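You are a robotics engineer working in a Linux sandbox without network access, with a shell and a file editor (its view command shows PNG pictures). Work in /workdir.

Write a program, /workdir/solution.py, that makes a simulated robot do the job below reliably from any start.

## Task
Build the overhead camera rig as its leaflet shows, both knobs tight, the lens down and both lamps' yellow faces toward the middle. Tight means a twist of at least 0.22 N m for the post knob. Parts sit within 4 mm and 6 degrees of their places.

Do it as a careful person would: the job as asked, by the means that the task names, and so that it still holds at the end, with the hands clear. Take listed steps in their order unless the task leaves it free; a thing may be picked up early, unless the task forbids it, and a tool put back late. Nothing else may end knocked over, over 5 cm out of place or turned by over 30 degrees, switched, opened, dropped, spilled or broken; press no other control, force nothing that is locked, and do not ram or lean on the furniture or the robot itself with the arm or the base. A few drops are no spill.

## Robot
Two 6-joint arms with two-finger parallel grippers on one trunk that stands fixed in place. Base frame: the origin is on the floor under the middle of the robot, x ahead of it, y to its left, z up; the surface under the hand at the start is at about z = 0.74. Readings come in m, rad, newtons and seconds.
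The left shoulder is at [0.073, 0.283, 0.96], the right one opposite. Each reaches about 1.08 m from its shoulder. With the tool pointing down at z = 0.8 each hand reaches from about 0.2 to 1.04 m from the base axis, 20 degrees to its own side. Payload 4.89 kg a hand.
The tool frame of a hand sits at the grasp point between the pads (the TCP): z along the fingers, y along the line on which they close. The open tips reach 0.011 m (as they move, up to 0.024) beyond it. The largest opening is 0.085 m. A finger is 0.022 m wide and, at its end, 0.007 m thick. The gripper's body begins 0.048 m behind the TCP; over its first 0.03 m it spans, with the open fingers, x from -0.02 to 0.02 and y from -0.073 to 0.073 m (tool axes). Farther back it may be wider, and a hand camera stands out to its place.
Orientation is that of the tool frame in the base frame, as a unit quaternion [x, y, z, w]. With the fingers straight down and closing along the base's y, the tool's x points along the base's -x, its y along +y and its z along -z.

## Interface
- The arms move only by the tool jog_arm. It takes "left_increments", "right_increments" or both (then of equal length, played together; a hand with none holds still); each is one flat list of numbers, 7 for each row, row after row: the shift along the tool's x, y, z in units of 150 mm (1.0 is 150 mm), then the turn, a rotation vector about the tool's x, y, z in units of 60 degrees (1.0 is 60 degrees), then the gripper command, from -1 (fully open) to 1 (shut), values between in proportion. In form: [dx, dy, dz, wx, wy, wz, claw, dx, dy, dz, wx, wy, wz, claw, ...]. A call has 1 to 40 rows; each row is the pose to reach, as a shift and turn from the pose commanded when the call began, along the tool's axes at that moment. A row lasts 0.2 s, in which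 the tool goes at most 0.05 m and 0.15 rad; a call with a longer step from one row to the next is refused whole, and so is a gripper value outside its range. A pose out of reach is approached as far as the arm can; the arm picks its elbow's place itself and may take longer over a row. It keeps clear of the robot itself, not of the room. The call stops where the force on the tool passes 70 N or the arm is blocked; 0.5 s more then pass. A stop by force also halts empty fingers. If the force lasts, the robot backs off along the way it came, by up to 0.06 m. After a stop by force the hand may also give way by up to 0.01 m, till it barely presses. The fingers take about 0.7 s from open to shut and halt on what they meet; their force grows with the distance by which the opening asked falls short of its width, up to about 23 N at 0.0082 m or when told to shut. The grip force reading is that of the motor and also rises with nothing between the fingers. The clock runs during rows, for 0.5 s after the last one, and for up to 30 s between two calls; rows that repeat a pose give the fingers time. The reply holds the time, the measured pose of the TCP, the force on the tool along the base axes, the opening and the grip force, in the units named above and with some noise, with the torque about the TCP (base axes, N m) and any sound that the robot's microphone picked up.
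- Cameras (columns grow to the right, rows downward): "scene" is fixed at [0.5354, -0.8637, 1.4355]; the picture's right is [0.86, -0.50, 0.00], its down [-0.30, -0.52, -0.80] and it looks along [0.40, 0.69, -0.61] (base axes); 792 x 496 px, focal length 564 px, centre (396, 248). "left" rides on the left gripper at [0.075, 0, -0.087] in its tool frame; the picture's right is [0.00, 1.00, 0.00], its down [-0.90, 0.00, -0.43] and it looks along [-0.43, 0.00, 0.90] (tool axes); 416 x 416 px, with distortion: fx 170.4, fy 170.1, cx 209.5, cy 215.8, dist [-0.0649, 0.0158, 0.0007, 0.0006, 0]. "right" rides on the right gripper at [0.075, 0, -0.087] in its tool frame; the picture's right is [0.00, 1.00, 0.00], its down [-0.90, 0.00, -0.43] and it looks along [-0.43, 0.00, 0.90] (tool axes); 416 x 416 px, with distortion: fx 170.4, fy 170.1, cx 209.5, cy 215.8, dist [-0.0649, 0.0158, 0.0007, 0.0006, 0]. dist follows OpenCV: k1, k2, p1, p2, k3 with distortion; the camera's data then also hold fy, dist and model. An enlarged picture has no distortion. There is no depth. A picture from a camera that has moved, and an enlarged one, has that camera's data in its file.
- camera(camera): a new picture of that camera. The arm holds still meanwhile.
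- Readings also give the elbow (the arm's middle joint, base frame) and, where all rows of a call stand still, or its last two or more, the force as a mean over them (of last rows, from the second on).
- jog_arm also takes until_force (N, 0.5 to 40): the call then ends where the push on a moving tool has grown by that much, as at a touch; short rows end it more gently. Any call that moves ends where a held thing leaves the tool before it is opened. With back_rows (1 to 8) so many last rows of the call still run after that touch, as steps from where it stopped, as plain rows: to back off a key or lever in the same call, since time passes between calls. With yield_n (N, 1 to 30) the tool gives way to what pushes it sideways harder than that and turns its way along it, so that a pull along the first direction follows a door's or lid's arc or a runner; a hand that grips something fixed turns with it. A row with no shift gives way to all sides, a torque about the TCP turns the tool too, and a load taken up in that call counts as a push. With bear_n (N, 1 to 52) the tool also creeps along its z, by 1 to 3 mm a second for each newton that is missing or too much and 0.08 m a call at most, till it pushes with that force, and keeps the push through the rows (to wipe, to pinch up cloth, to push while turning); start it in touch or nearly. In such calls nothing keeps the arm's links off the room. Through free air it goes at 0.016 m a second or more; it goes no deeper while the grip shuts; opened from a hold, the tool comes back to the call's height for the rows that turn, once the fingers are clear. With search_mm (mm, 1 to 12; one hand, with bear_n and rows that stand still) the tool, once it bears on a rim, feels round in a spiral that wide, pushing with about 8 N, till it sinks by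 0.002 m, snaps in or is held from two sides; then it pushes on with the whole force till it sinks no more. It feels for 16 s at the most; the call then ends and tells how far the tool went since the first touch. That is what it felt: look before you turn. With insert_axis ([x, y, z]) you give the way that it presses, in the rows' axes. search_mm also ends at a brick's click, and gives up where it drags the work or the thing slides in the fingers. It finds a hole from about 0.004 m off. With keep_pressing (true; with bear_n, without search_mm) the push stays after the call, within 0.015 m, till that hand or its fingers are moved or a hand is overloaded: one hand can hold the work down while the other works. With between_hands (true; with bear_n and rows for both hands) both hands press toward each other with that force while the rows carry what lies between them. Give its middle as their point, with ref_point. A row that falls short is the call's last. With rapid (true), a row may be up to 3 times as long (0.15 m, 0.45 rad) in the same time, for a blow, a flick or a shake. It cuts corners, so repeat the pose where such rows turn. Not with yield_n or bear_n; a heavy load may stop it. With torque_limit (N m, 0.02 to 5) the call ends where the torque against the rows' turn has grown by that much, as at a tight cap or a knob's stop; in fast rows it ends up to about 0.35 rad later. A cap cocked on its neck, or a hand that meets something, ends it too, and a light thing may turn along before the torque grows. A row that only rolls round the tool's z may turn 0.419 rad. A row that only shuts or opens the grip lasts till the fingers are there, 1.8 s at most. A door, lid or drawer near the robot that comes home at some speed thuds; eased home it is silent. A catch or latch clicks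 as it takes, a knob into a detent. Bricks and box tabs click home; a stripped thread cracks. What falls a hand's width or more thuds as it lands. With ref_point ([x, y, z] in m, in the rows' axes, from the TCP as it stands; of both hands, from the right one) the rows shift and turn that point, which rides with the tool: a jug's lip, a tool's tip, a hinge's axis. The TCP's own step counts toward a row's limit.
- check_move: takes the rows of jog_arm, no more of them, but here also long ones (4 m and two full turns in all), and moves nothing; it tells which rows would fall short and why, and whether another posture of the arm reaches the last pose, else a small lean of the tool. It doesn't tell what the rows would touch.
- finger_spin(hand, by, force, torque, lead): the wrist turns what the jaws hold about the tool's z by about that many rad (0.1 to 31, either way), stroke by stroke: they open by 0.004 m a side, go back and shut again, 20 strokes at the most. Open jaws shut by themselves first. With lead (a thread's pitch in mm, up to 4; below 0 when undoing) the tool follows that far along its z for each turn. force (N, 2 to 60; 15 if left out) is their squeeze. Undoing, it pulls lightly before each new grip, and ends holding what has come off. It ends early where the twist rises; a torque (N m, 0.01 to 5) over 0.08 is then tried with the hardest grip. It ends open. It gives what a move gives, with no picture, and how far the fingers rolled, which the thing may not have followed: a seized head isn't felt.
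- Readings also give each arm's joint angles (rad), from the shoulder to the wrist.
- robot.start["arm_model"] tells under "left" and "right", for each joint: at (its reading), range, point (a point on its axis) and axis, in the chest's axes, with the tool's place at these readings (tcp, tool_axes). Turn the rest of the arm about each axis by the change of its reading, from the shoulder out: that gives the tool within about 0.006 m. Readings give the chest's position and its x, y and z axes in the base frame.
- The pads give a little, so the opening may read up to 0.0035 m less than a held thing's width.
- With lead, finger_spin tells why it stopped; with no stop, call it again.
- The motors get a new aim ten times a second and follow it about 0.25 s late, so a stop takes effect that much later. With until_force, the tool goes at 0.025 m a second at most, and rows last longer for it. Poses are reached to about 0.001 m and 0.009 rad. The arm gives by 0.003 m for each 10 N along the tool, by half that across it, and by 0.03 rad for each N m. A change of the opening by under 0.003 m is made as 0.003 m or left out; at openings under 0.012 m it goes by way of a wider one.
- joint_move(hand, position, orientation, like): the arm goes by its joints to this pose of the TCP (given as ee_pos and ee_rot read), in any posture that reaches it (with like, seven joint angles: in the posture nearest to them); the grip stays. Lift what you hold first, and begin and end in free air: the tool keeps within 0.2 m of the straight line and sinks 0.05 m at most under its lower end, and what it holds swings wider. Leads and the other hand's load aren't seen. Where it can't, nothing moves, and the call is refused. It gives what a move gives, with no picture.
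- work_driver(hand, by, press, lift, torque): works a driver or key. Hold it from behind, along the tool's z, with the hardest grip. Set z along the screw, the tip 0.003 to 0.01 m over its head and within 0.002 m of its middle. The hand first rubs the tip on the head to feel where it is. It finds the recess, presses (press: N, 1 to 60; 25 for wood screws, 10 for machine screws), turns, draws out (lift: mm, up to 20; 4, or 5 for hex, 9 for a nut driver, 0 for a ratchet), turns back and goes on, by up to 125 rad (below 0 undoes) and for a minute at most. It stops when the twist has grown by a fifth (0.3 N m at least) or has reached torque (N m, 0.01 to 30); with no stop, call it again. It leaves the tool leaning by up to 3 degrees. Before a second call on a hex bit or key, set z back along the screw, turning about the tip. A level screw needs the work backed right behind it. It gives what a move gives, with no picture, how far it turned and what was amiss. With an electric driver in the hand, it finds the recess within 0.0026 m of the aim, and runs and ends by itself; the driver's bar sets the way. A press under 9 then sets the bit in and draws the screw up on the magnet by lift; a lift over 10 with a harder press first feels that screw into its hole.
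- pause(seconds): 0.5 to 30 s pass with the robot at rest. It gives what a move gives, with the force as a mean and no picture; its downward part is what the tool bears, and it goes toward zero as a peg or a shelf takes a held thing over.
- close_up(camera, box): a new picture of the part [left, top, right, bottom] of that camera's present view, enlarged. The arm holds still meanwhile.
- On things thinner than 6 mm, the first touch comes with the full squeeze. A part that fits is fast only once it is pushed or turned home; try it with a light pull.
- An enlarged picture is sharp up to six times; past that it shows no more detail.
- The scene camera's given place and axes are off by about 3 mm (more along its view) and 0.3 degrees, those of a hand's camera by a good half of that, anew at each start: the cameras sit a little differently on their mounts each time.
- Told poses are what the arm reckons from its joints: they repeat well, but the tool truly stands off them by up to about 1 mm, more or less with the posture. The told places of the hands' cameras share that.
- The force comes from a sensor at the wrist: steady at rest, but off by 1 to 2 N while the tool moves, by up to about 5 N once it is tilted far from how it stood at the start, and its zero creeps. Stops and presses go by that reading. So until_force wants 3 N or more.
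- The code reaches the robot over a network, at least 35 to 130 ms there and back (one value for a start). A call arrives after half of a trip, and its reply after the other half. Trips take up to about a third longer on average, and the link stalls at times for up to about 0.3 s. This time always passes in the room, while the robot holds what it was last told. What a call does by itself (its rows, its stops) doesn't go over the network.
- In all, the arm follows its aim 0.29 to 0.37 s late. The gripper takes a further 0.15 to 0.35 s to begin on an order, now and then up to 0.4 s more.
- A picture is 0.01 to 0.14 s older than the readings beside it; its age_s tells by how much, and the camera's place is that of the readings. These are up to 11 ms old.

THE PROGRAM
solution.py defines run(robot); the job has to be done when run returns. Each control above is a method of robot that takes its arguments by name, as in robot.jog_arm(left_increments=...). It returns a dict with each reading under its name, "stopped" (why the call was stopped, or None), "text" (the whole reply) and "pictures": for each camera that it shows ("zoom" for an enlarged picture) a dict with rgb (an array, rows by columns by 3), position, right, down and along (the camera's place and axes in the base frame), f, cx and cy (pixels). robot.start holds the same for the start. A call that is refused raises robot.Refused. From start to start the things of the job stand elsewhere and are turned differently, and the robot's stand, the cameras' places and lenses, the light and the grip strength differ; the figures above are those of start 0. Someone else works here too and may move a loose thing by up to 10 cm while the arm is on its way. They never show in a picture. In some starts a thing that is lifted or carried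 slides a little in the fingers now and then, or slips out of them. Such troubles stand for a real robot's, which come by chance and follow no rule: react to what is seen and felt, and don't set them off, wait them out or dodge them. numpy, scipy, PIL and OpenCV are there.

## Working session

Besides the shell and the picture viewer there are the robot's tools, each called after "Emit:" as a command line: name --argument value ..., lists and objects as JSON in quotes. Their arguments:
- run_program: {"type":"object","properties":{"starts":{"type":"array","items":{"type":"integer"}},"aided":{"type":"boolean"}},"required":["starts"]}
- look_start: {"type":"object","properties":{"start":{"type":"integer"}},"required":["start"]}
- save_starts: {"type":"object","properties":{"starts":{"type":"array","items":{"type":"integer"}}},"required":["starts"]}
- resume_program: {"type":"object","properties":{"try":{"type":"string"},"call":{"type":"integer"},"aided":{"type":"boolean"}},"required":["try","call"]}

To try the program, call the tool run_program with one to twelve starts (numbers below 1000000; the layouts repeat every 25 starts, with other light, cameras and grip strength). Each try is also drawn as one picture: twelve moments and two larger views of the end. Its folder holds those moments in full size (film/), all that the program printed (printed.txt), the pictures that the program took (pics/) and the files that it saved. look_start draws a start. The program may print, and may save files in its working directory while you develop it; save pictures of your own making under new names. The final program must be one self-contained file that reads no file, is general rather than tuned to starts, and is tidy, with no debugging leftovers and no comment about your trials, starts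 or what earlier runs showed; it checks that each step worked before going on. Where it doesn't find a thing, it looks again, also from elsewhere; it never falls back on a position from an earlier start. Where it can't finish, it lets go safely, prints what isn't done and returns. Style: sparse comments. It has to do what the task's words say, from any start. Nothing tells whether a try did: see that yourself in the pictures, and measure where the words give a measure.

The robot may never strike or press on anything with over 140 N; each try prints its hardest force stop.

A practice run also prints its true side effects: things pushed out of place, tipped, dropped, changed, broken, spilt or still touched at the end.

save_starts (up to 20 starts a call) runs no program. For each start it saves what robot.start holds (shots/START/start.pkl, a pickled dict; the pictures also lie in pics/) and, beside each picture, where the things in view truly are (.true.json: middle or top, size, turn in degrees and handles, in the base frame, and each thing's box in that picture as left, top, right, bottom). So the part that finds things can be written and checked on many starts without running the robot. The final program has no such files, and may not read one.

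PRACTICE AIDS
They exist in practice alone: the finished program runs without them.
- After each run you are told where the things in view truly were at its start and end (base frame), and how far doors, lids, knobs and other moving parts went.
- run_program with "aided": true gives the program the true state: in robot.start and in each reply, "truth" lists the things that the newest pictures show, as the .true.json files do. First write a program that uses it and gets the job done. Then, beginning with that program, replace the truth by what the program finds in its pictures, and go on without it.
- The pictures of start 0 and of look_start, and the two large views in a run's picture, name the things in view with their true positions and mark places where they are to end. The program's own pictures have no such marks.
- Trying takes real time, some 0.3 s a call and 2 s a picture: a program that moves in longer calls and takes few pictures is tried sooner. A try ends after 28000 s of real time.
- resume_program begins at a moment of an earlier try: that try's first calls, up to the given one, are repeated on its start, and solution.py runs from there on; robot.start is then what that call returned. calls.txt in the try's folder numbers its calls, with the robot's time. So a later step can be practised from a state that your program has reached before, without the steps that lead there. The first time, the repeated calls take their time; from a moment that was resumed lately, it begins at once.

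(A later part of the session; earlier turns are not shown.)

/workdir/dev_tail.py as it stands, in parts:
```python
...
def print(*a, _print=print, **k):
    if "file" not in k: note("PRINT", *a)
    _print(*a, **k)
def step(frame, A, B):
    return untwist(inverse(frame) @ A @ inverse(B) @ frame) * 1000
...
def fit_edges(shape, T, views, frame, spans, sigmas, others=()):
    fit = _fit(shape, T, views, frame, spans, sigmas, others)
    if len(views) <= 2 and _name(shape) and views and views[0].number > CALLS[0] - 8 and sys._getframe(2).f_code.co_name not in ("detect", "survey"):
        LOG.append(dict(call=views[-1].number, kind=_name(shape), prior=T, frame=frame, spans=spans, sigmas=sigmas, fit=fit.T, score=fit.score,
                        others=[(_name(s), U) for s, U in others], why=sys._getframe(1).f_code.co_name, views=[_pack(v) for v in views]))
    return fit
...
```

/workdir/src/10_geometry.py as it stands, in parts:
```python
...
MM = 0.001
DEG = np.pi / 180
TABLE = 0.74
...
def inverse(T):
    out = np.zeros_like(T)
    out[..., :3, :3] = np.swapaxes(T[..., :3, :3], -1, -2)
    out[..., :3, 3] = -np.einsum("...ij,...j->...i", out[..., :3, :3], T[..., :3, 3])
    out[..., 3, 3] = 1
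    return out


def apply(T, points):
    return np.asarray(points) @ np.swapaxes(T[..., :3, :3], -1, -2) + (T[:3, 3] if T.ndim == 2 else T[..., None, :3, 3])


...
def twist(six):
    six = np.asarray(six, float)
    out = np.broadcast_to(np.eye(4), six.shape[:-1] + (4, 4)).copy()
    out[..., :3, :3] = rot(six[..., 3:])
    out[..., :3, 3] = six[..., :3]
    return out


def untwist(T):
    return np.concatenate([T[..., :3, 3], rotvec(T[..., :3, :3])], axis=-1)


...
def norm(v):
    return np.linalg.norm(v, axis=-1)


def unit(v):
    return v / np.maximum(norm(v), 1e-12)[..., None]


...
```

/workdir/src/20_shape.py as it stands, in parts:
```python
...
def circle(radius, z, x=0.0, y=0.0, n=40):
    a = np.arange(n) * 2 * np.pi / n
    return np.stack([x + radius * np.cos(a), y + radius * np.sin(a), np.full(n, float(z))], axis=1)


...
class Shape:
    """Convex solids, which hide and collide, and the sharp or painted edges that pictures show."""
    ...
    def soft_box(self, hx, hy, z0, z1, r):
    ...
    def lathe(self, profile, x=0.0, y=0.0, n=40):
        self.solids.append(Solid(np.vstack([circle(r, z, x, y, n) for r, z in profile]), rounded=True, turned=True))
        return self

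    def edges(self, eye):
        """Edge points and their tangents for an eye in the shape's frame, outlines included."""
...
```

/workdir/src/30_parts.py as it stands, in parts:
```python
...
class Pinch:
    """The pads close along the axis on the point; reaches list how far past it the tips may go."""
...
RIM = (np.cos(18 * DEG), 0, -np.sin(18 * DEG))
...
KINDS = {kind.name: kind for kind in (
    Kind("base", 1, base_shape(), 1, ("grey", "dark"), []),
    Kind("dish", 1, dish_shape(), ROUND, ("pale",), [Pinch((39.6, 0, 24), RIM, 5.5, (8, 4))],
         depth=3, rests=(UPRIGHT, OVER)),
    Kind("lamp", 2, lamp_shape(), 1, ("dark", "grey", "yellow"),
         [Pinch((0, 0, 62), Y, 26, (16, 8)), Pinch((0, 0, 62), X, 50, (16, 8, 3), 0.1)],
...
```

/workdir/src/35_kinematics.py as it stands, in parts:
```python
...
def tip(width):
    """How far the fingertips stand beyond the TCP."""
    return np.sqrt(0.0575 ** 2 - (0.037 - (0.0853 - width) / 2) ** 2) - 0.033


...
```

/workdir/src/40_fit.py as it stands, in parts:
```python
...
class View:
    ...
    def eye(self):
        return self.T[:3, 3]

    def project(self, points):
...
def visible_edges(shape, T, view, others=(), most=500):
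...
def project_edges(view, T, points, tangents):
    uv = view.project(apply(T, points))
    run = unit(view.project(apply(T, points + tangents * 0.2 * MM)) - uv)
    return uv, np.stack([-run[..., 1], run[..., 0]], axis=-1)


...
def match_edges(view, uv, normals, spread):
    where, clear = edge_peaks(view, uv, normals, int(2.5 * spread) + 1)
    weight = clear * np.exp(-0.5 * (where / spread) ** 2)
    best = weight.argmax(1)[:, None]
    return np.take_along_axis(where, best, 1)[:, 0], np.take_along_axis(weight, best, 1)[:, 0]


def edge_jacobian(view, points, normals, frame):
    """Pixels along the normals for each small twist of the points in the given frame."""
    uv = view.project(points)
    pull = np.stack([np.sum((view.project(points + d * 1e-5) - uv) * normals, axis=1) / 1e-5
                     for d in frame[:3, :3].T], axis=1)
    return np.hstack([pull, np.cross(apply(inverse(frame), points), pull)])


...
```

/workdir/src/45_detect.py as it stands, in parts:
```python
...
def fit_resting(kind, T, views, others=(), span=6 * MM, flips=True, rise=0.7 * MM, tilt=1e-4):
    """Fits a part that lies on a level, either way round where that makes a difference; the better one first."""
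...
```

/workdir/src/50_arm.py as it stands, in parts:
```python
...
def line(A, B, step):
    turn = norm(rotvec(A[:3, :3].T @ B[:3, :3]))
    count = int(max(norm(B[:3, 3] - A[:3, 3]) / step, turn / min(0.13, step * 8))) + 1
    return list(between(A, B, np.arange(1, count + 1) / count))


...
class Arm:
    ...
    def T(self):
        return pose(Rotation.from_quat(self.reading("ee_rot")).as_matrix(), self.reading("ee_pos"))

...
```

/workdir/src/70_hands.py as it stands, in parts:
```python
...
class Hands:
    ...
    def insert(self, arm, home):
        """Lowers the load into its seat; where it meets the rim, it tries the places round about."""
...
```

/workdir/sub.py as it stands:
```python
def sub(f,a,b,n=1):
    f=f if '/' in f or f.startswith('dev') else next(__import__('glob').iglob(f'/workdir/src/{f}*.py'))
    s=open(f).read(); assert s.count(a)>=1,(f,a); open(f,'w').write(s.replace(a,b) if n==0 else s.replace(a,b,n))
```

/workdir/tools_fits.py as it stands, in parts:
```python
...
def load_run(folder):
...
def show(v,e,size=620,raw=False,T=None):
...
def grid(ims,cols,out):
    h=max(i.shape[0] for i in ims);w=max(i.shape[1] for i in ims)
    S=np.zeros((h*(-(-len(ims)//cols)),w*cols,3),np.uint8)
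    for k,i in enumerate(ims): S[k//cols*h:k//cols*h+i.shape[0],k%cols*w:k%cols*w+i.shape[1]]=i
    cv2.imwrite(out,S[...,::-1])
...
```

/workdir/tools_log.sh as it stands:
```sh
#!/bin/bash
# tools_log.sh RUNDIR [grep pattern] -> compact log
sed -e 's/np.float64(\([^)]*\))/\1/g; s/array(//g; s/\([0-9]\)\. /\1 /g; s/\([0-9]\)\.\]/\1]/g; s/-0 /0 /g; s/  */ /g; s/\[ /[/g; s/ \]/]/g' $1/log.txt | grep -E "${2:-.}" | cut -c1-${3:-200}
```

View /tmp/a.png

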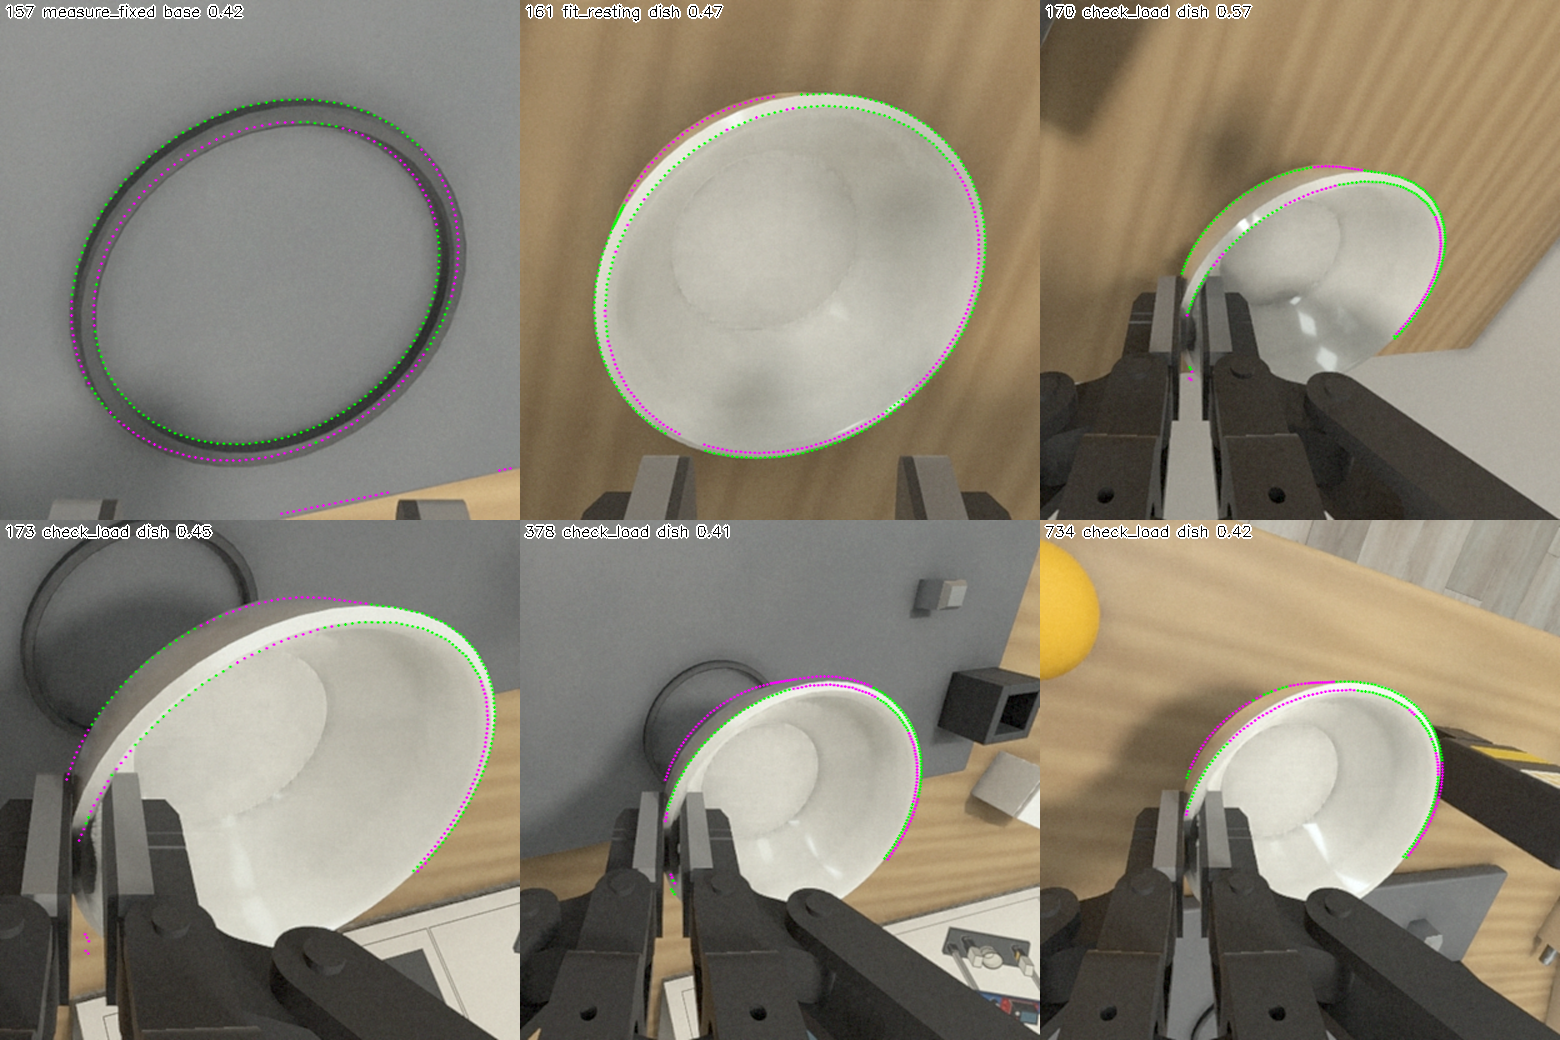

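```bash
cd /workdir && cat dev_dims.py | head -60; cat > /tmp/d.py <<'E'
import sys; sys.path.insert(0,'/workdir')
from tools_fits import *
D=load_run('runs/015_start4')
ims=[]
for n in (157,161,173,377,385,756):
    v=D['view'][n]; ims.append(show(v,None,780,True))
grid([ims[0],ims[2],ims[3],ims[5]],2,'/tmp/a.png')
E
python3 /tmp/d.py
```

```text
# offline: fit dimensions, object poses and camera corrections jointly
import numpy as np, pickle, sys
for f in ('10_geometry','20_shape','40_fit'): exec(open(f'/workdir/src/{f}.py').read())
from scipy.optimize import least_squares
from scipy.spatial import cKDTree
def star(d,z,inset=0):
    a=np.arange(60)*2*np.pi/60; r=d['r0']+d['r1']*np.cos(5*a)+d['r2']*np.cos(10*a)-inset
    return np.stack([r*np.cos(a),r*np.sin(a),np.full(60,z)],1)
def m_base(d):
    s=Shape().soft_box(170,70,0,d['h'],d['r'])
    for k in (-1,1):
        s.box(d['so'],d['so'],d['h'],d['sh'],k*d['sx'],d['sy']).line(rectangle(d['si'],d['si'],d['sh'],k*d['sx'],d['sy']))
        s.prism(*[rectangle(w,w,z,k*d['px'],d['py']) for w,z in((d['pw'],d['h']),(d['pw'],d['p1']),(d['pt'],d['p2']))])
    s.line(circle(d['ri'],d['rh'],0,d['sy'])).line(circle(d['ro'],d['rh'],0,d['sy']))
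    return s
def m_bar(d):
    s=Shape().box(168,d['w'],0,d['h']).line(circle(d['rc'],d['h']))
    for k in (-1,1):
        s.line(circle(d['rh'],d['h'],k*d['hx']))
        s.lathe([(d['pr'],d['h']),(d['pr'],d['ph']-2),(d['pt'],d['ph'])],k*d['px'],n=16).line(circle(d['pt'],d['ph'],k*d['px']))
    s.lathe([(d['mr'],d['h']),(d['mr'],d['mh']-2),(d['mt'],d['mh'])],d['mx'],n=16).line(circle(d['mt'],d['mh'],d['mx']))
    return s
def m_lamp(d):
    s=Shape().soft_box(d['x'],d['y'],d['z0'],d['z1'],d['r']).box(d['f'],d['f'],0,d['z0'])
    for hx,z0,z1 in((d['ax'],d['a0'],d['a1']),(d['bx'],d['b0'],d['b1'])):
        s.line([[hx,-d['dy'],z0],[hx,-d['dy'],z1],[-hx,-d['dy'],z1],[-hx,-d['dy'],z0]])
    return s
def m_hood(d): return Shape().box(d['x'],d['y'],0,d['z'])
def m_post(d):
    return Shape().prism(rectangle(d['c'],d['c'],0),rectangle(d['w'],d['w'],d['ch']),rectangle(d['w'],d['w'],d['l'])).lathe([(d['sr'],d['l']),(d['sr'],d['t']-1.5),(d['sr']-1.3,d['t'])],n=16)
def m_cradle(d):
    s=Shape().box(d['x'],d['y'],0,d['h']).line(circle(d['rc'],d['h']))
    for k in(-1,1): s.box(d['ww'],d['y'],d['h'],d['wh'],k*d['wx']).line(circle(d['rh'],d['h'],k*d['hx']))
    return s
def m_camera(d):
    s=Shape().soft_box(d['x'],d['y'],d['z0'],d['z1'],d['r']).lathe([(d['l'],0),(d['l'],d['z0'])])
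    return s.line(rectangle(d['sw'],d['sh'],d['z1']+.1,d['sx'])).line(circle(d['wr'],d['z1']+.1,d['wx'],d['wy'])).line(circle(d['rr'],d['z1']+.1,d['wx'],d['ry']))
def m_mic(d):
    return Shape().lathe([(d['r'],0),(d['r'],d['h'])]).lathe([(d['s'],d['h']),(d['s'],d['c']),(d['t'],d['z'])]).line(circle(d['t'],d['z'])).line(circle(d['s'],d['h']))
def m_wind(d):
    return Shape().lathe([(d['r'],0)]+[(d['r']*np.cos(a)**d['e'],d['h']+(d['z']-d['h'])*np.sin(a)) for a in np.linspace(0,1.45,7)])
def m_dish(d):
    return Shape().lathe([(d['f'],0),(d['f'],d['fh']),(d['m'],15),(d['r'],d['z']-1),(d['r']-.5,d['z'])],n=48).line(circle(d['i'],d['z']))
def m_knob(d):
    s=Shape().lathe([(d['hr'],0),(d['hr'],d['z0'])]).line(star(d,d['z']-.4)).line(star(d,d['z0']))
    s.prism(star(d,d['z0'],1.5),star(d,d['z']-.5,1.5),edges=False)
    return s
D=dict(base=dict(h=10,r=2,so=15.5,si=10.5,sh=40,sx=150,sy=20,px=105,py=-35,pw=6,pt=4.2,p1=21,p2=24,ri=30,ro=33,rh=13),
 bar=dict(w=25,h=10,rc=18.5,rh=5,hx=150,pr=3,ph=22,pt=2,px=62,mr=5,mh=28,mt=4,mx=100),
 lamp=dict(x=25,y=12.5,z0=18,z1=82,r=3,f=12,ax=22,a0=52,a1=76,bx=20,b0=28,b1=40,dy=13),
 hood=dict(x=29,y=17,z=33),post=dict(c=8,w=10,ch=3,l=172,t=192,sr=4),
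 cradle=dict(x=70,y=25,h=8,rc=18.5,ww=2.5,wh=20,wx=51,rh=3.8,hx=62),
 camera=dict(x=47,y=28,z0=20,z1=52,r=3,l=16,sw=31,sh=23,sx=-11,wr=8.5,wx=33,wy=-10,rr=4,ry=14),
 mic=dict(r=12.7,h=20,s=9,c=62,t=7,z=66),wind=dict(r=18,h=28,z=42,e=1),dish=dict(f=28,fh=5,m=38,r=44,z=31,i=41),
 knob=dict(r0=17.5,r1=2,r2=0,z=21,z0=12,hr=10))
M={k:globals()['m_'+k] for k in D}
def draw(view,shape,T,scale=2,others=()):
    im=cv2.resize((255*(view.rgb/255.)**0.7).astype(np.uint8),None,fx=scale,fy=scale,interpolation=cv2.INTER_CUBIC)
    P,t=visible_edges(shape,T,view,others)
    if len(P)==0: return im
```

View /tmp/a.png

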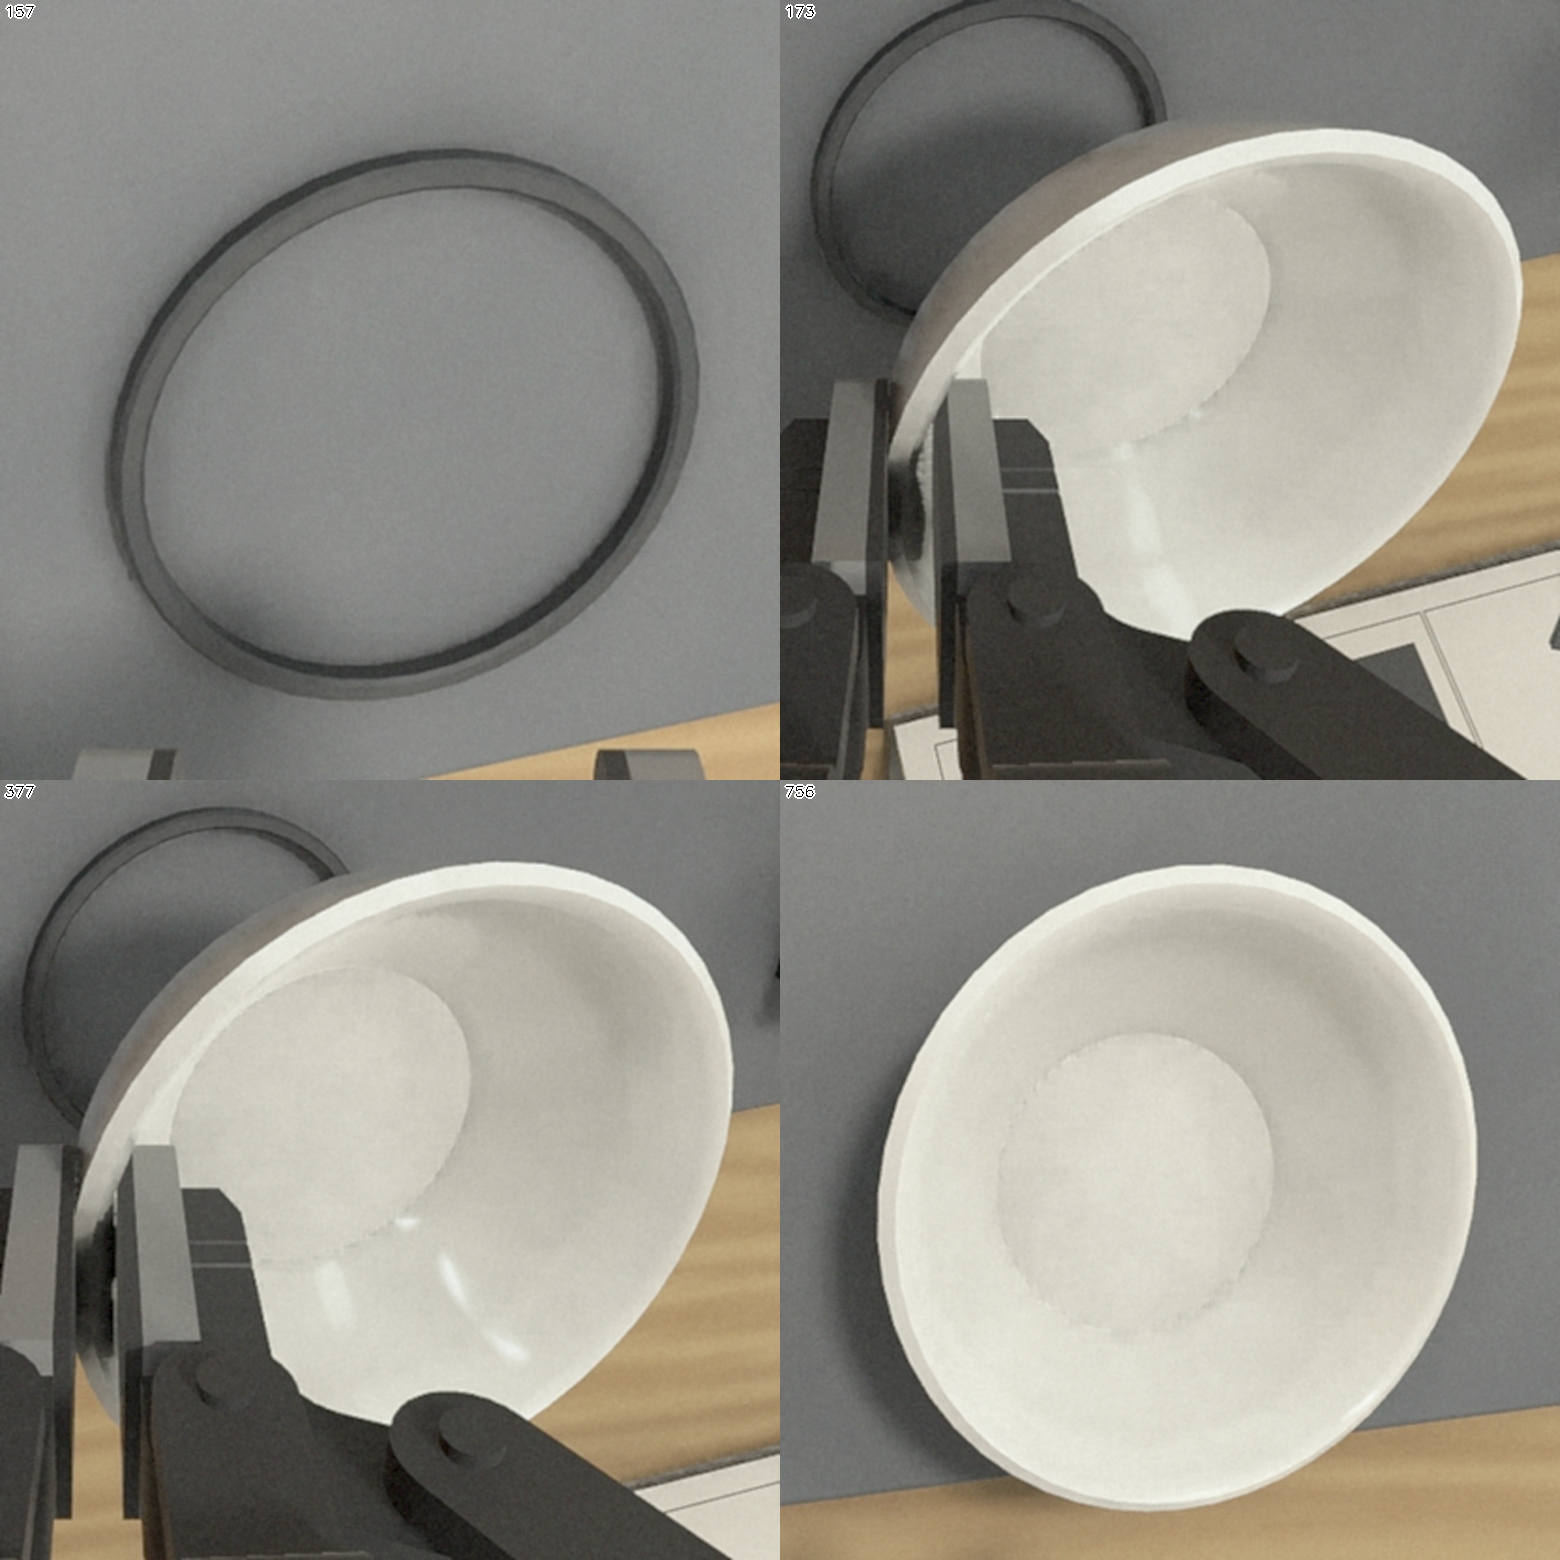

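```bash
cd /workdir && cat > dev_dims2.py <<'E'
"""joint fit of dims and per-group poses from logged fits. groups: dict(views,T,frame,sig,others)"""
from tools_fits import *
from scipy.spatial import cKDTree
def joint(model,d,free,groups,rounds=(3,2,1.5,1.2,1,1,1),stiff=0.5):
    d=dict(d); keys=list(free); d0=dict(d)
    for g in groups: g['P']=g['T'].copy()
    for spread in rounds:
        shape=model(d); alts=[model({**d,k:d[k]+0.15}) for k in keys]
        n=len(keys); N=np.zeros((n,n)); b=np.zeros(n); keep=[]; tot=cnt=0
        for g in groups:
            st=1/np.asarray(g['sig'],float)**2; A=np.diag(st); a=-st*untwist(inverse(g['frame'])@g['P']@inverse(g['T'])@g['frame']); C=np.zeros((6,n)); s=c=0
            for v in g['views']:
                P,t=visible_edges(shape,g['P'],v,g['others'])
                if len(P)<5: continue
                uv,nn=project_edges(v,g['P'],P,t); o,w=match_edges(v,uv,nn,spread); s+=w.sum(); c+=len(w)
                J=edge_jacobian(v,apply(g['P'],P),nn,g['frame']); K=np.zeros((len(P),n)); eye=apply(inverse(g['P']),v.eye)
                for j,alt in enumerate(alts):
                    Q,u=alt.edges(eye); i=cKDTree(Q).query(P)[1]; q=Q[i]+u[i]*np.sum((P-Q[i])*u[i],1)[:,None]
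                    K[:,j]=np.clip(np.sum((v.project(apply(g['P'],q))-uv)*nn,1)/0.15,-15,15)
                w=w*.25; A+=J.T@(J*w[:,None]); a+=J.T@(o*w); C+=J.T@(K*w[:,None]); N+=K.T@(K*w[:,None]); b+=K.T@(o*w)
            Ai=np.linalg.inv(A); N-=C.T@Ai@C; b-=C.T@Ai@a; keep.append((Ai,a,C)); g['score']=s/max(c,1); tot+=s; cnt+=c
        N+=np.eye(n)*stiff; b-=stiff*np.array([d[k]-d0[k] for k in keys]); x=np.linalg.solve(N,b) if n else b
        for g,(Ai,a,C) in zip(groups,keep): g['P']=g['frame']@twist(Ai@(a-C@x))@inverse(g['frame'])@g['P']
        for k,dx in zip(keys,x): d[k]+=dx
    print(round(tot/cnt,3),{k:round(float(d[k]),2) for k in keys},'sd',np.sqrt(np.diag(np.linalg.inv(N))))
    return d
def groups_of(D,kind,why,lo=0,hi=1e9):
    out={}
    for e in D['fits']:
        if e['kind']==kind and e['why']==why and lo<=e['call']<=hi and e['score']>out.get(e['call'],{'score':0})['score']: out[e['call']]=e
    return [dict(views=[D['view'][n] for n in e['views']],T=e['fit'],prior=e['prior'],frame=e['frame'],sig=e['sigmas'],others=e['bodies'],call=e['call'],score=e['score'],kind=kind,why=why) for e in out.values()]
def sheet_of(model,d,gs,out='/tmp/a.png',cols=3,size=520):
    grid([show(g['views'][-1],dict(shape=model(d),bodies=g['others'],fit=g['P'],why=g['why'],kind=g['kind'],score=g['score']),size) for g in gs],cols,out)
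E
cat > /tmp/d.py <<'E'
import sys; sys.path.insert(0,'/workdir')
from dev_dims2 import *
G=[];H=[];R=[]
for s in (4,0,2):
    D=load_run(f'runs/015_start{s}')
    G+=groups_of(D,'dish','fit_resting')[:3]+groups_of(D,'dish','measure_fixed')[:1]
    h=[g for g in groups_of(D,'dish','check_load') if g['score']>.45 and g['sig'][0]<.01]
    H+=h[::max(1,len(h)//5)][:5]
    R+=[g for g in groups_of(D,'base','measure_fixed') if norm(apply(inverse(g['T']),g['frame'][:3,3])[:2]-[0,.02])<.01][:3]
    del D
for g in G:
    if g['why']=='fit_resting': g['T'][2,3]=TABLE
    g['sig']=[.02,.02,.0005,.002,.002,1e-4]
for g in H: g['sig']=[.005,.005,.005,.1,.1,.1]
def dish(d):
    return Shape().lathe([(27,0),(27,5),(d['r1'],11),(d['r2'],17),(d['r3'],23),(d['ro']-.3,d['zo']-.3),(d['ri']-.3,d['zi']-.3)],n=48).line(circle(d['ri'],d['zi'],n=60)).line(circle(d['ro'],d['zo'],n=60))
d=joint(dish,dict(r1=35,r2=39.5,r3=42,ro=44,zo=30.2,ri=41.3,zi=31),'r1 r2 r3 ro zo ri zi'.split(),G+H)
print([round(g['score'],2) for g in G+H])
def ring(d):
    s=Shape().soft_box(170,70,0,12,2.5)
    return s.line(circle(d['ri'],d['h'],0,20)).line(circle(d['ro'],d['h'],0,20)).line(circle(d['ri'],12.1,0,20)).line(circle(d['ro'],12.1,0,20))
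for g in R: g['T']=g['prior']; g['T'][2,3]=TABLE; g['T']=fit_edges(ring(dict(ri=29.5,ro=33,h=14)),g['T'],g['views'],g['frame'],[.004,.004,0,0,0,0],[.004,.004,.001,.002,.002,.004]).T; g['sig']=[.004,.004,.001,.002,.002,.004]
e=joint(ring,dict(ri=29.5,ro=33,h=14),['ri','ro','h'],R,rounds=(1.5,1.2,1,1,1))
print([(round(g['score'],2),round(g['P'][2,3],4)) for g in R])
grid([show(g['views'][-1],dict(shape=m(x),bodies=g['others'],fit=g['P'],why=g['why'],kind=g['kind'],score=g['score']),520) for m,x,g in [(dish,d,G[0]),(dish,d,H[0]),(dish,d,H[3]),(dish,d,H[7]),(ring,e,R[0]),(ring,e,R[-1])]],3,'/tmp/a.png')
E
python3 /tmp/d.py
```

```text
0.649 {'r1': 35.77, 'r2': 40.3, 'r3': 42.02, 'ro': 44.36, 'zo': 30.93, 'ri': 42.24, 'zi': 32.45} sd [0.08 0.02 0.02 0.01 0.02 0.01 0.02]
[np.float64(0.68), np.float64(0.63), np.float64(0.65), np.float64(0.62), np.float64(0.65), np.float64(0.69), np.float64(0.68), np.float64(0.63), np.float64(0.68), np.float64(0.58), np.float64(0.63), np.float64(0.65), np.float64(0.66), np.float64(0.66), np.float64(0.66), np.float64(0.63), np.float64(0.66), np.float64(0.66), np.float64(0.66), np.float64(0.65), np.float64(0.64), np.float64(0.61), np.float64(0.65)]
0.384 {'ri': 29.32, 'ro': 32.81, 'h': 14.42} sd [0.02 0.02 0.03]
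[(np.float64(0.32), np.float64(0.7399)), (np.float64(0.45), np.float64(0.7397)), (np.float64(0.39), np.float64(0.7401)), (np.float64(0.34), np.float64(0.7393)), (np.float64(0.39), np.float64(0.7399)), (np.float64(0.37), np.float64(0.7391)), (np.float64(0.43), np.float64(0.7403))]
```

View /tmp/a.png

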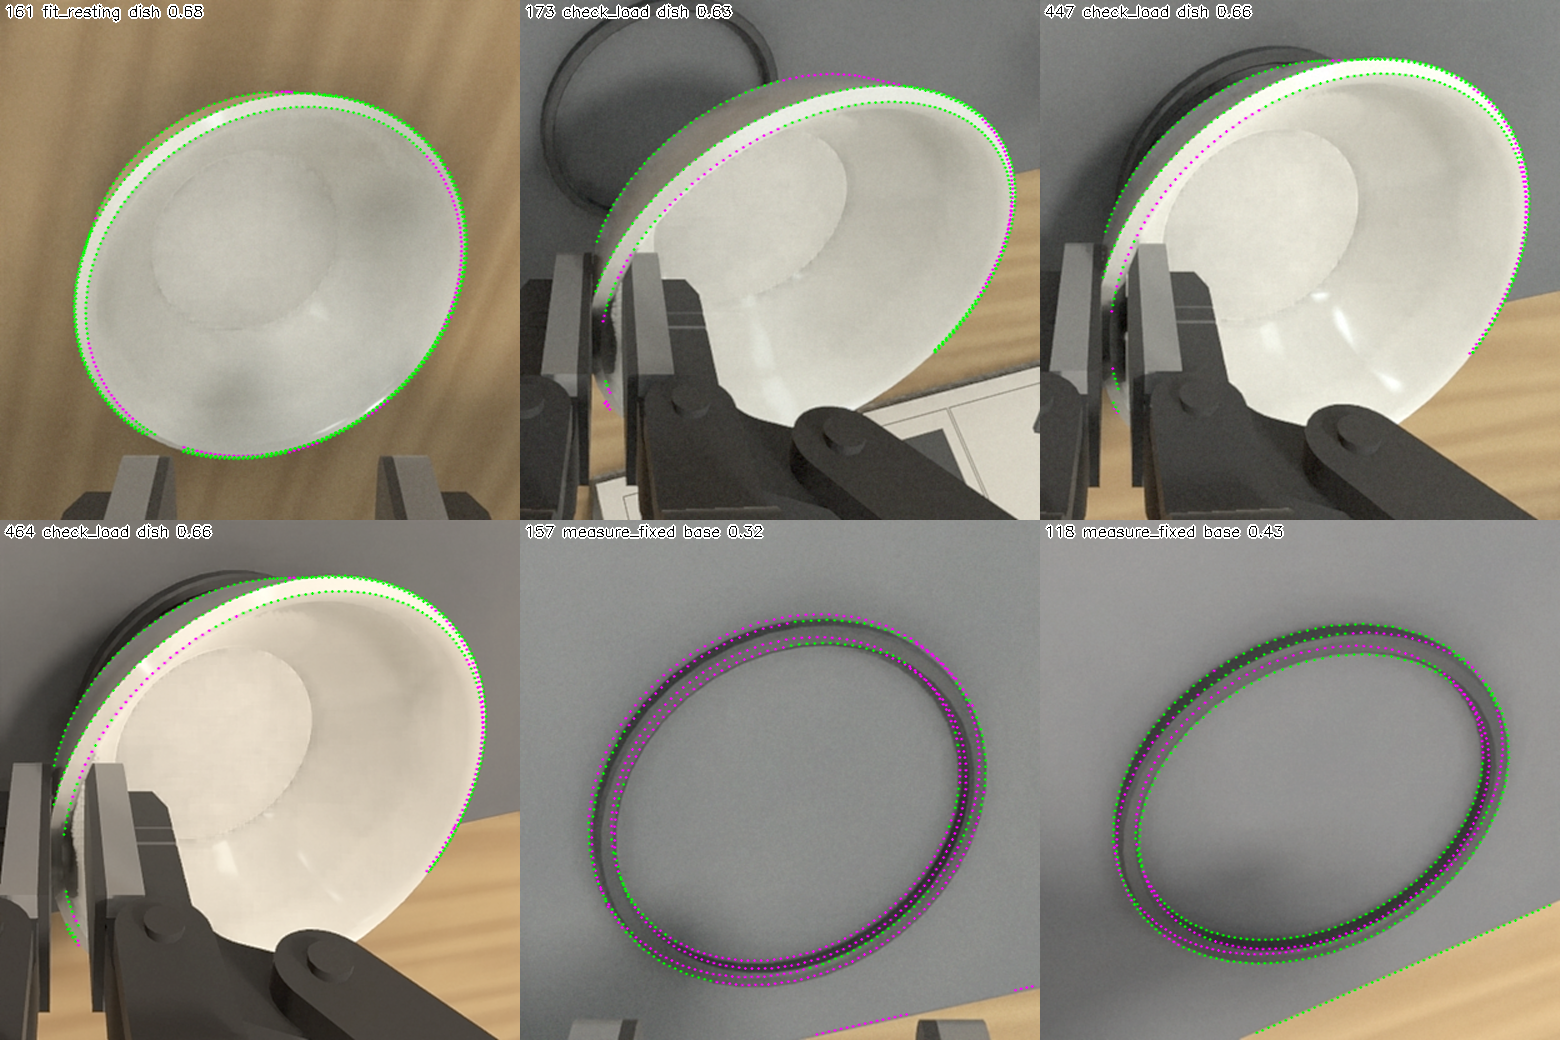

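```bash
cd /workdir && python3 - <<'E'
from sub import sub
sub('20','''        self.tangents = np.zeros((0, 3))

    def line(self, corners, closed=True, step=1.2):
''','''        self.tangents = np.zeros((0, 3))
        self.facings = np.zeros((0, 3))

    def line(self, corners, closed=True, step=1.2, facing=0):
        """Adds an edge; with facing it shows only from its right (1) or its left (-1)."""
''')
sub('20','''        self.tangents = np.vstack([self.tangents, tangents])
''','''        self.tangents = np.vstack([self.tangents, tangents])
        self.facings = np.vstack([self.facings, facing * np.cross(tangents, Z)])
''')
sub('20','''        points, tangents = [self.points], [self.tangents]
''','''        shown = np.sum((eye - self.points) * self.facings, axis=1) >= 0
        points, tangents = [self.points[shown]], [self.tangents[shown]]
''')
sub('30','''.line(circle(29.5, 14, 0, 20)).line(circle(33, 14, 0, 20))
''','''
    for radius, facing in ((29.3, -1), (32.8, 1)):
        shape.line(circle(radius, 14.5, 0, 20)).line(circle(radius, 12.1, 0, 20), facing=facing)
''')
sub('30','''    return Shape().lathe([(27, 0), (27, 5), (39, 15), (44, 30), (43.5, 31)], n=48).line(circle(42, 31))''',
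'''    shape = Shape().lathe([(27, 0), (35.5, 9.6), (40, 15.6), (41.7, 21.6), (43.8, 29.2), (41.6, 30.7)], n=48)
    return shape.line(circle(41.9, 31, n=60)).line(circle(44, 29.5, n=60))''')
E
cat > /tmp/d.py <<'E'
import sys; sys.path.insert(0,'/workdir')
from dev_dims2 import *
G=[];H=[];R=[];B=[]
for s in (4,0,2):
    D=load_run(f'runs/015_start{s}')
    G+=groups_of(D,'dish','fit_resting')[:2]
    h=[g for g in groups_of(D,'dish','check_load') if g['sig'][0]<.01]
    calls=[g['call'] for g in h]
    H+=[g for g in h if not any(g['call']-30<c<g['call'] for c in calls)]
    R+=[g for g in groups_of(D,'base','measure_fixed') if norm(apply(inverse(g['T']),g['frame'][:3,3])[:2]-[0,.02])<.01]
    del D
k=KINDS['dish']
for g in G:
    f=fit_resting(k,g['prior'],g['views'],g['others'],8*MM,True,3*MM)[0]; print('loose',round(f.score,2),f.T[:3,3]*1000)
for g in H:
    f=fit_edges(k.shape,g['prior'],g['views'],g['frame'],[.006,.003,.006,0,.1,0],[.004,.004,.004,.1,.1,.1])
    tool=g['views'][0].tool; L=inverse(f.T)@tool; p=apply(L,Z*(tip(.006)-.008)); rad=unit(p*[1,1,0]); y=L[:3,1]*np.sign(L[:3,1]@rad)
    p0=p+np.cross(y,np.cross(Z,rad))*0; print(g['call'],round(f.score,2),'r,z',np.array([norm(p[:2]),p[2]])*1000,'slope',round(np.arcsin(-y[2])/DEG,1),'skew',round(np.cross(rad,y)[2]/DEG,1),'w',round(g['views'][0].width,1),step(g['frame'],f.T,g['prior']))
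b=KINDS['base'].shape
for g in R:
    f=fit_edges(b,g['prior'],g['views'],g['frame'],g['sig'][:3]+[0,0,0] if 0 else [.0045]*3+[0]*3,g['sig'],g['others']); print(g['call'],round(f.score,2),step(g['frame'],f.T,g['prior']),'old',step(g['frame'],g['T'],g['prior'])[:3])
E
python3 /tmp/d.py
```

```text
loose 0.67 [1058.29 -554.84  740.15]
loose 0.59 [ 676.09 -158.61  739.92]
loose 0.67 [1041.45 -391.99  741.12]
loose 0.71 [ 676.2  -500.64  741.22]
loose 0.64 [1092.05 -408.52  740.65]
169 0.67 r,z [38.4  23.32] slope 15.5 skew -0.9 w 6.3 [  0.12  -2.89  -1.59 -47.07 -10.48 -11.91]
373 0.64 r,z [38.37 22.7 ] slope 16.4 skew -0.8 w 5.6 [ -1.86  -1.04  -0.26 -30.11  18.25 -41.75]
554 0.64 r,z [38.36 22.76] slope 16.9 skew -0.3 w 5.2 [ -0.69  -0.94  -0.64 -20.78   6.31   2.93]
733 0.63 r,z [38.53 23.24] slope 16.4 skew 0.5 w 5.2 [ -0.19  -0.96  -0.38 -28.93   6.63  33.73]
131 0.7 r,z [38.63 23.66] slope 16.2 skew -0.6 w 6.8 [  1.41  -1.2   -0.62 -31.42 -10.75 -12.91]
392 0.68 r,z [38.67 23.7 ] slope 16.1 skew -0.6 w 6.8 [  1.09  -1.1   -0.27 -32.8   -7.61  -1.95]
574 0.69 r,z [38.53 23.15] slope 16.0 skew -0.6 w 6.8 [  1.17  -1.13  -0.37 -35.04  -9.94   5.14]
761 0.68 r,z [38.63 23.52] slope 16.2 skew -0.5 w 6.8 [  1.36  -1.05  -0.6  -32.88 -11.41  -2.55]
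945 0.69 r,z [38.55 23.27] slope 16.1 skew -0.5 w 6.8 [  0.36  -0.82  -0.58 -33.54  -7.   -12.06]
130 0.62 r,z [38.12 23.09] slope 16.7 skew -2.1 w 7.2 [  1.26  -0.76  -1.26 -19.69 -15.48  23.5 ]
157 0.46 [ 0.81 -0.09 -0.07  0.88  0.42 14.57] old [ 1.79  0.21 -3.19]
361 0.37 [ 1.86  0.26 -3.16 -0.92 -1.69 -8.01] old [ 1.91  0.37 -3.15]
539 0.49 [ 0.91 -0.2   0.68 -5.84 10.77 -1.03] old [ 1.96  0.31 -2.95]
717 0.54 [ 0.93  0.11  0.42 -4.27  5.72 -0.61] old [0.85 0.17 0.84]
118 0.53 [-0.73 -0.67  1.75 -1.94  0.87  9.  ] old [ 0.27 -0.42 -1.65]
313 0.52 [-0.83 -0.47  1.53 -0.89 -0.75  8.31] old [ 0.18 -0.45 -1.55]
379 0.56 [-0.79 -0.57  1.47 -0.53  1.17  7.44] old [ 0.33 -0.34 -1.89]
561 0.37 [ 0.32 -0.43 -1.81  4.15  0.95 -3.76] old [ 0.34 -0.45 -1.38]
749 0.55 [-0.78 -0.69  2.05 -4.6   3.26  6.16] old [ 0.25 -0.42 -1.34]
932 0.54 [-0.53 -0.53  1.41  0.78 -0.9   8.57] old [-0.58 -0.35  1.71]
118 0.53 [ 0.29 -0.02  1.28 -0.79  7.65  6.41] old [0.48 0.16 1.74]
```

```bash
cd /workdir && python3 - <<'E'
from sub import sub
sub('30','np.cos(18 * DEG), 0, -np.sin(18 * DEG)','np.cos(16.2 * DEG), 0, -np.sin(16.2 * DEG)')
sub('30','Pinch((39.6, 0, 24), RIM, 5.5,','Pinch((38.6, 0, 23.6), RIM, 6.2,')
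E
./tools_log.sh runs/015_start2 'MOUNT|STAGE|FETCH|BLOCK|PRINT|SLID|TEXT|STOP|VERIFY|aside|gone|found' 130 | cut -c1-130 | head -70; ./tools_log.sh runs/015_start0 . 150 | awk -F'[][]' '$2>=1230' | tail -42
```

```text
[50] found 15
[50] BLOCKER bar
[111] MOUNT dish 0.36 -1 lean [27, 27] t 155.0
[147] VERIFY dish 0.41 0.9 0.7
[147] MOUNT lamp 0.03 -1 lean [10, 10] t 220.6
[180] VERIFY lamp 0.69 0.7 0.3
[180] MOUNT lamp 0.33 1 lean [20, 20] t 280.4
[212] VERIFY lamp 0.61 1.2 0.1
[212] MOUNT hood 0.34 1 lean [30, 30] t 348.3
[319] PRINT Trouble: the hood does not go into its seat
[378] MOUNT hood 0.06 -1 lean [0, 0] t 603.3
[424] VERIFY hood 0.82 1.7 0.3
[424] MOUNT hood 0.08 1 lean [0, 0] t 694.4
[530] PRINT Trouble: the hood does not go into its seat
[589] MOUNT hood 0.02 1 lean [0, 0] t 940.9
[621] VERIFY hood 0.71 0.5 1.0
[621] STAGE post 2.0693
[647] MOUNT post 1.02 -1 lean [20, 70] t 1055.3
[692] VERIFY post 0.53 1.1 0.2
[692] MOUNT post 1.05 1 lean [20, 70] t 1146.3
[727] VERIFY post 0.63 1.2 0.1
[727] MOUNT bar 0.15 -1 lean [0, 0] t 1218.4
[764] VERIFY bar 0.82 0.9 0.3
[764] STAGE knob 1.4415
[778] PRINT Trouble: there is no free way
[838] STAGE knob 0.8886
[864] MOUNT knob 0.13 1 lean [0, 0] t 1446.7
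[899] STOP finger_spin the twist at the wrist rose to the torque asked for
[906] VERIFY knob 0.52 0.8 1.2
[906] MOUNT knob 0.13 -1 lean [0, 0] t 1691.8
[938] STOP finger_spin the twist at the wrist rose to the torque asked for
[945] VERIFY knob 0.68 0.6 1.2
[945] MOUNT cradle 0.46 -1 lean [0, 0] t 1936.0
[977] VERIFY cradle 0.66 0.3 0.2
[977] MOUNT camera 0.11 -1 lean [0, 0] t 2004.9
[1011] VERIFY camera 0.81 0.5 0.4
[1011] MOUNT microphone 0.0 -1 lean [0, 0] t 2074.2
[1042] VERIFY microphone 0.61 3.1 0.3
[1042] MOUNT windscreen 0.0 -1 lean [0, 0] t 2133.0
[1063] load SLID 0.4 0.52 [0.3 -0.4 0.1 1 0.6 0] [-0.8 -0.7 1.6 -5.4 47.2 0.7] 0.0348 [0.1 -0.7 -0.4]
[1079] VERIFY windscreen 0.65 0.7 0.5
[1232] STAGE knob 1.5813
[1239] loose knob [0.41] [-0.1 -0.5 1 0 0 17.9]
[1241] last 0.49 172
[1249] grip right 0.0381 0.0384 [-0.1 0.4 -0.1 1.3 0.3 0.7]
[1251] load 0.62 0.65 [-0.1 -0.1 -0.6 -1.5 2.9 2.1] [0.4 -0.2 -1.2 -3.1 4.9 2.1] 0.0381 [-0.3 1.1 1.1]
[1251] PRINT Trouble: there is no free way
[1253] load 0.64 0.64 [0.1 0.1 0 -1 3.4 0.8] [0.3 0.1 -0.2 -1.5 4.8 0.7] 0.0381 [-0.4 1.2 1.4]
[1255] load 0.72 0.72 [0.3 -1.3 0.3 1.4 -1.3 -1.9] [0.2 -1.3 0.4 1.5 -1.7 -2.3] 0.0381 [1.5 0.9 -0.7]
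[1257] load 0.68 0.68 [0 0 0 -0.1 1.2 1] [0.1 0 0 0.3 1.7 1.6] 0.0381 [1.1 1.8 -1.1]
[1258] set down -0.0001 [1.1 1.9 -0.3]
[1265] loose knob [0.34] [1.4 0.4 -0.1 0 0 3.3]
[1311] STAGE knob 1.3802
[1317] loose knob [0.39] [-1.2 -0.4 1 0 0 38.6]
[1319] last 0.45 172
[1323] grip right 0.0381 0.0384 [-0.4 0.4 0.2 -2.1 0.7 -3.6]
[1325] load 0.57 0.62 [0.3 -0.2 -0.5 -0.4 5.2 -0.4] [1 -0.2 -1.5 -0.7 9.5 0.5] 0.0381 [-1.3 1.5 2]
[1327] load 0.6 0.61 [-0.3 -0.2 -0.3 0.2 0.6 0] [-0.2 -0.2 -0.5 0.2 1.4 0.9] 0.0381 [-1.4 0.1 2.2]
[1329] load 0.57 0.6 [-0.6 -0.2 -0.3 0.8 -2.1 -2.4] [-0.6 -0.3 -0.5 -2.6 1.6 1] 0.0381 [-1.5 0.7 2.4]
[1330] set down 0.0007 [-1.1 1.3 3.3]
[1337] loose knob [0.39] [1 -0.1 -0.1 0 0 -4.2]
[1337] MOUNT knob 0.13 1 lean [0, 0] t 2103.1
[1344] fixed post 0.8 87 [-0.5 -0.2 -0.8 3.6 -2.7 0.5] [0.2 0.1 0.4]
[1348] loose knob [0.48] [0.4 0.1 -1.1 0 0 -3.8]
[1350] last 0.55 134
[1354] grip left 0.0384 0.0384 [-0.3 -0.3 0.4 2 -0.3 -4.7]
[1358] wide 0.2 126 True [-3.2 0.2 5.5 1 -640.4 -3.4]
[1358] load 0.43 0.5 [0 0.2 0.3 -1.2 1 4.3] [0.6 0.3 -0.3 2.2 47.2 6] 0.0384 [-0.4 0.5 -0.6]
[1362] wide 0.31 129 True [-4 -0.5 6 -2.9 -752.4 2.4]
[1362] load SLID 0.15 0.31 [0 0.2 0.1 0.1 -0.6 0.8] [-4 -0.5 6 -2.9 -752.4 2.4] 0.0381 [-0.5 0.4 -0.2]
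[1366] wide 0.28 126 True [0.2 0.3 0.6 -1.2 -5.6 -0.7]
[1366] load 0.27 0.28 [0.3 0.3 0.4 -0.6 0.2 -0.1] [0 0.2 0.9 -1 -3.9 0.1] 0.0381 [-2.3 -1.2 -2.2]
[1370] wide 0.22 118 False [2.6 -0.4 -2 -1.3 -154.6 3.1]
[1370] load 0.27 0.28 [0.3 -0.1 0.2 -0.5 0.3 0.3] [0.4 -0.1 0.1 -0.6 -2.4 -0.4] 0.0381 [-2.2 -0.5 -1.9]
[1374] probe [0 0] [0.4 -0.2 16.8 -1.5 -2.7 1.1] -> -0.3 True
[1375] TEXT ['heard: thud', 'fingers rolled: 0.0', 'strokes: 0', 'stopped: the grip shut on nothing']
[1375] STOP finger_spin the grip shut on nothing
[1375] spin [-11.6 -2.5 32.1] 0.0 the grip shut on nothing
[1382] fixed knob 0.06 270 [-3.5 -2.1 -4.1 -10 3.2 -390.7] [0.5 0.2 0.8]
[1382] VERIFY knob 0.06 5.8 0.6
[1382] PRINT Trouble: the knob is not where it was
[1382] PRINT Not done: knob, knob, cradle, camera, microphone, windscreen
[1382] cpu 203.6224
```

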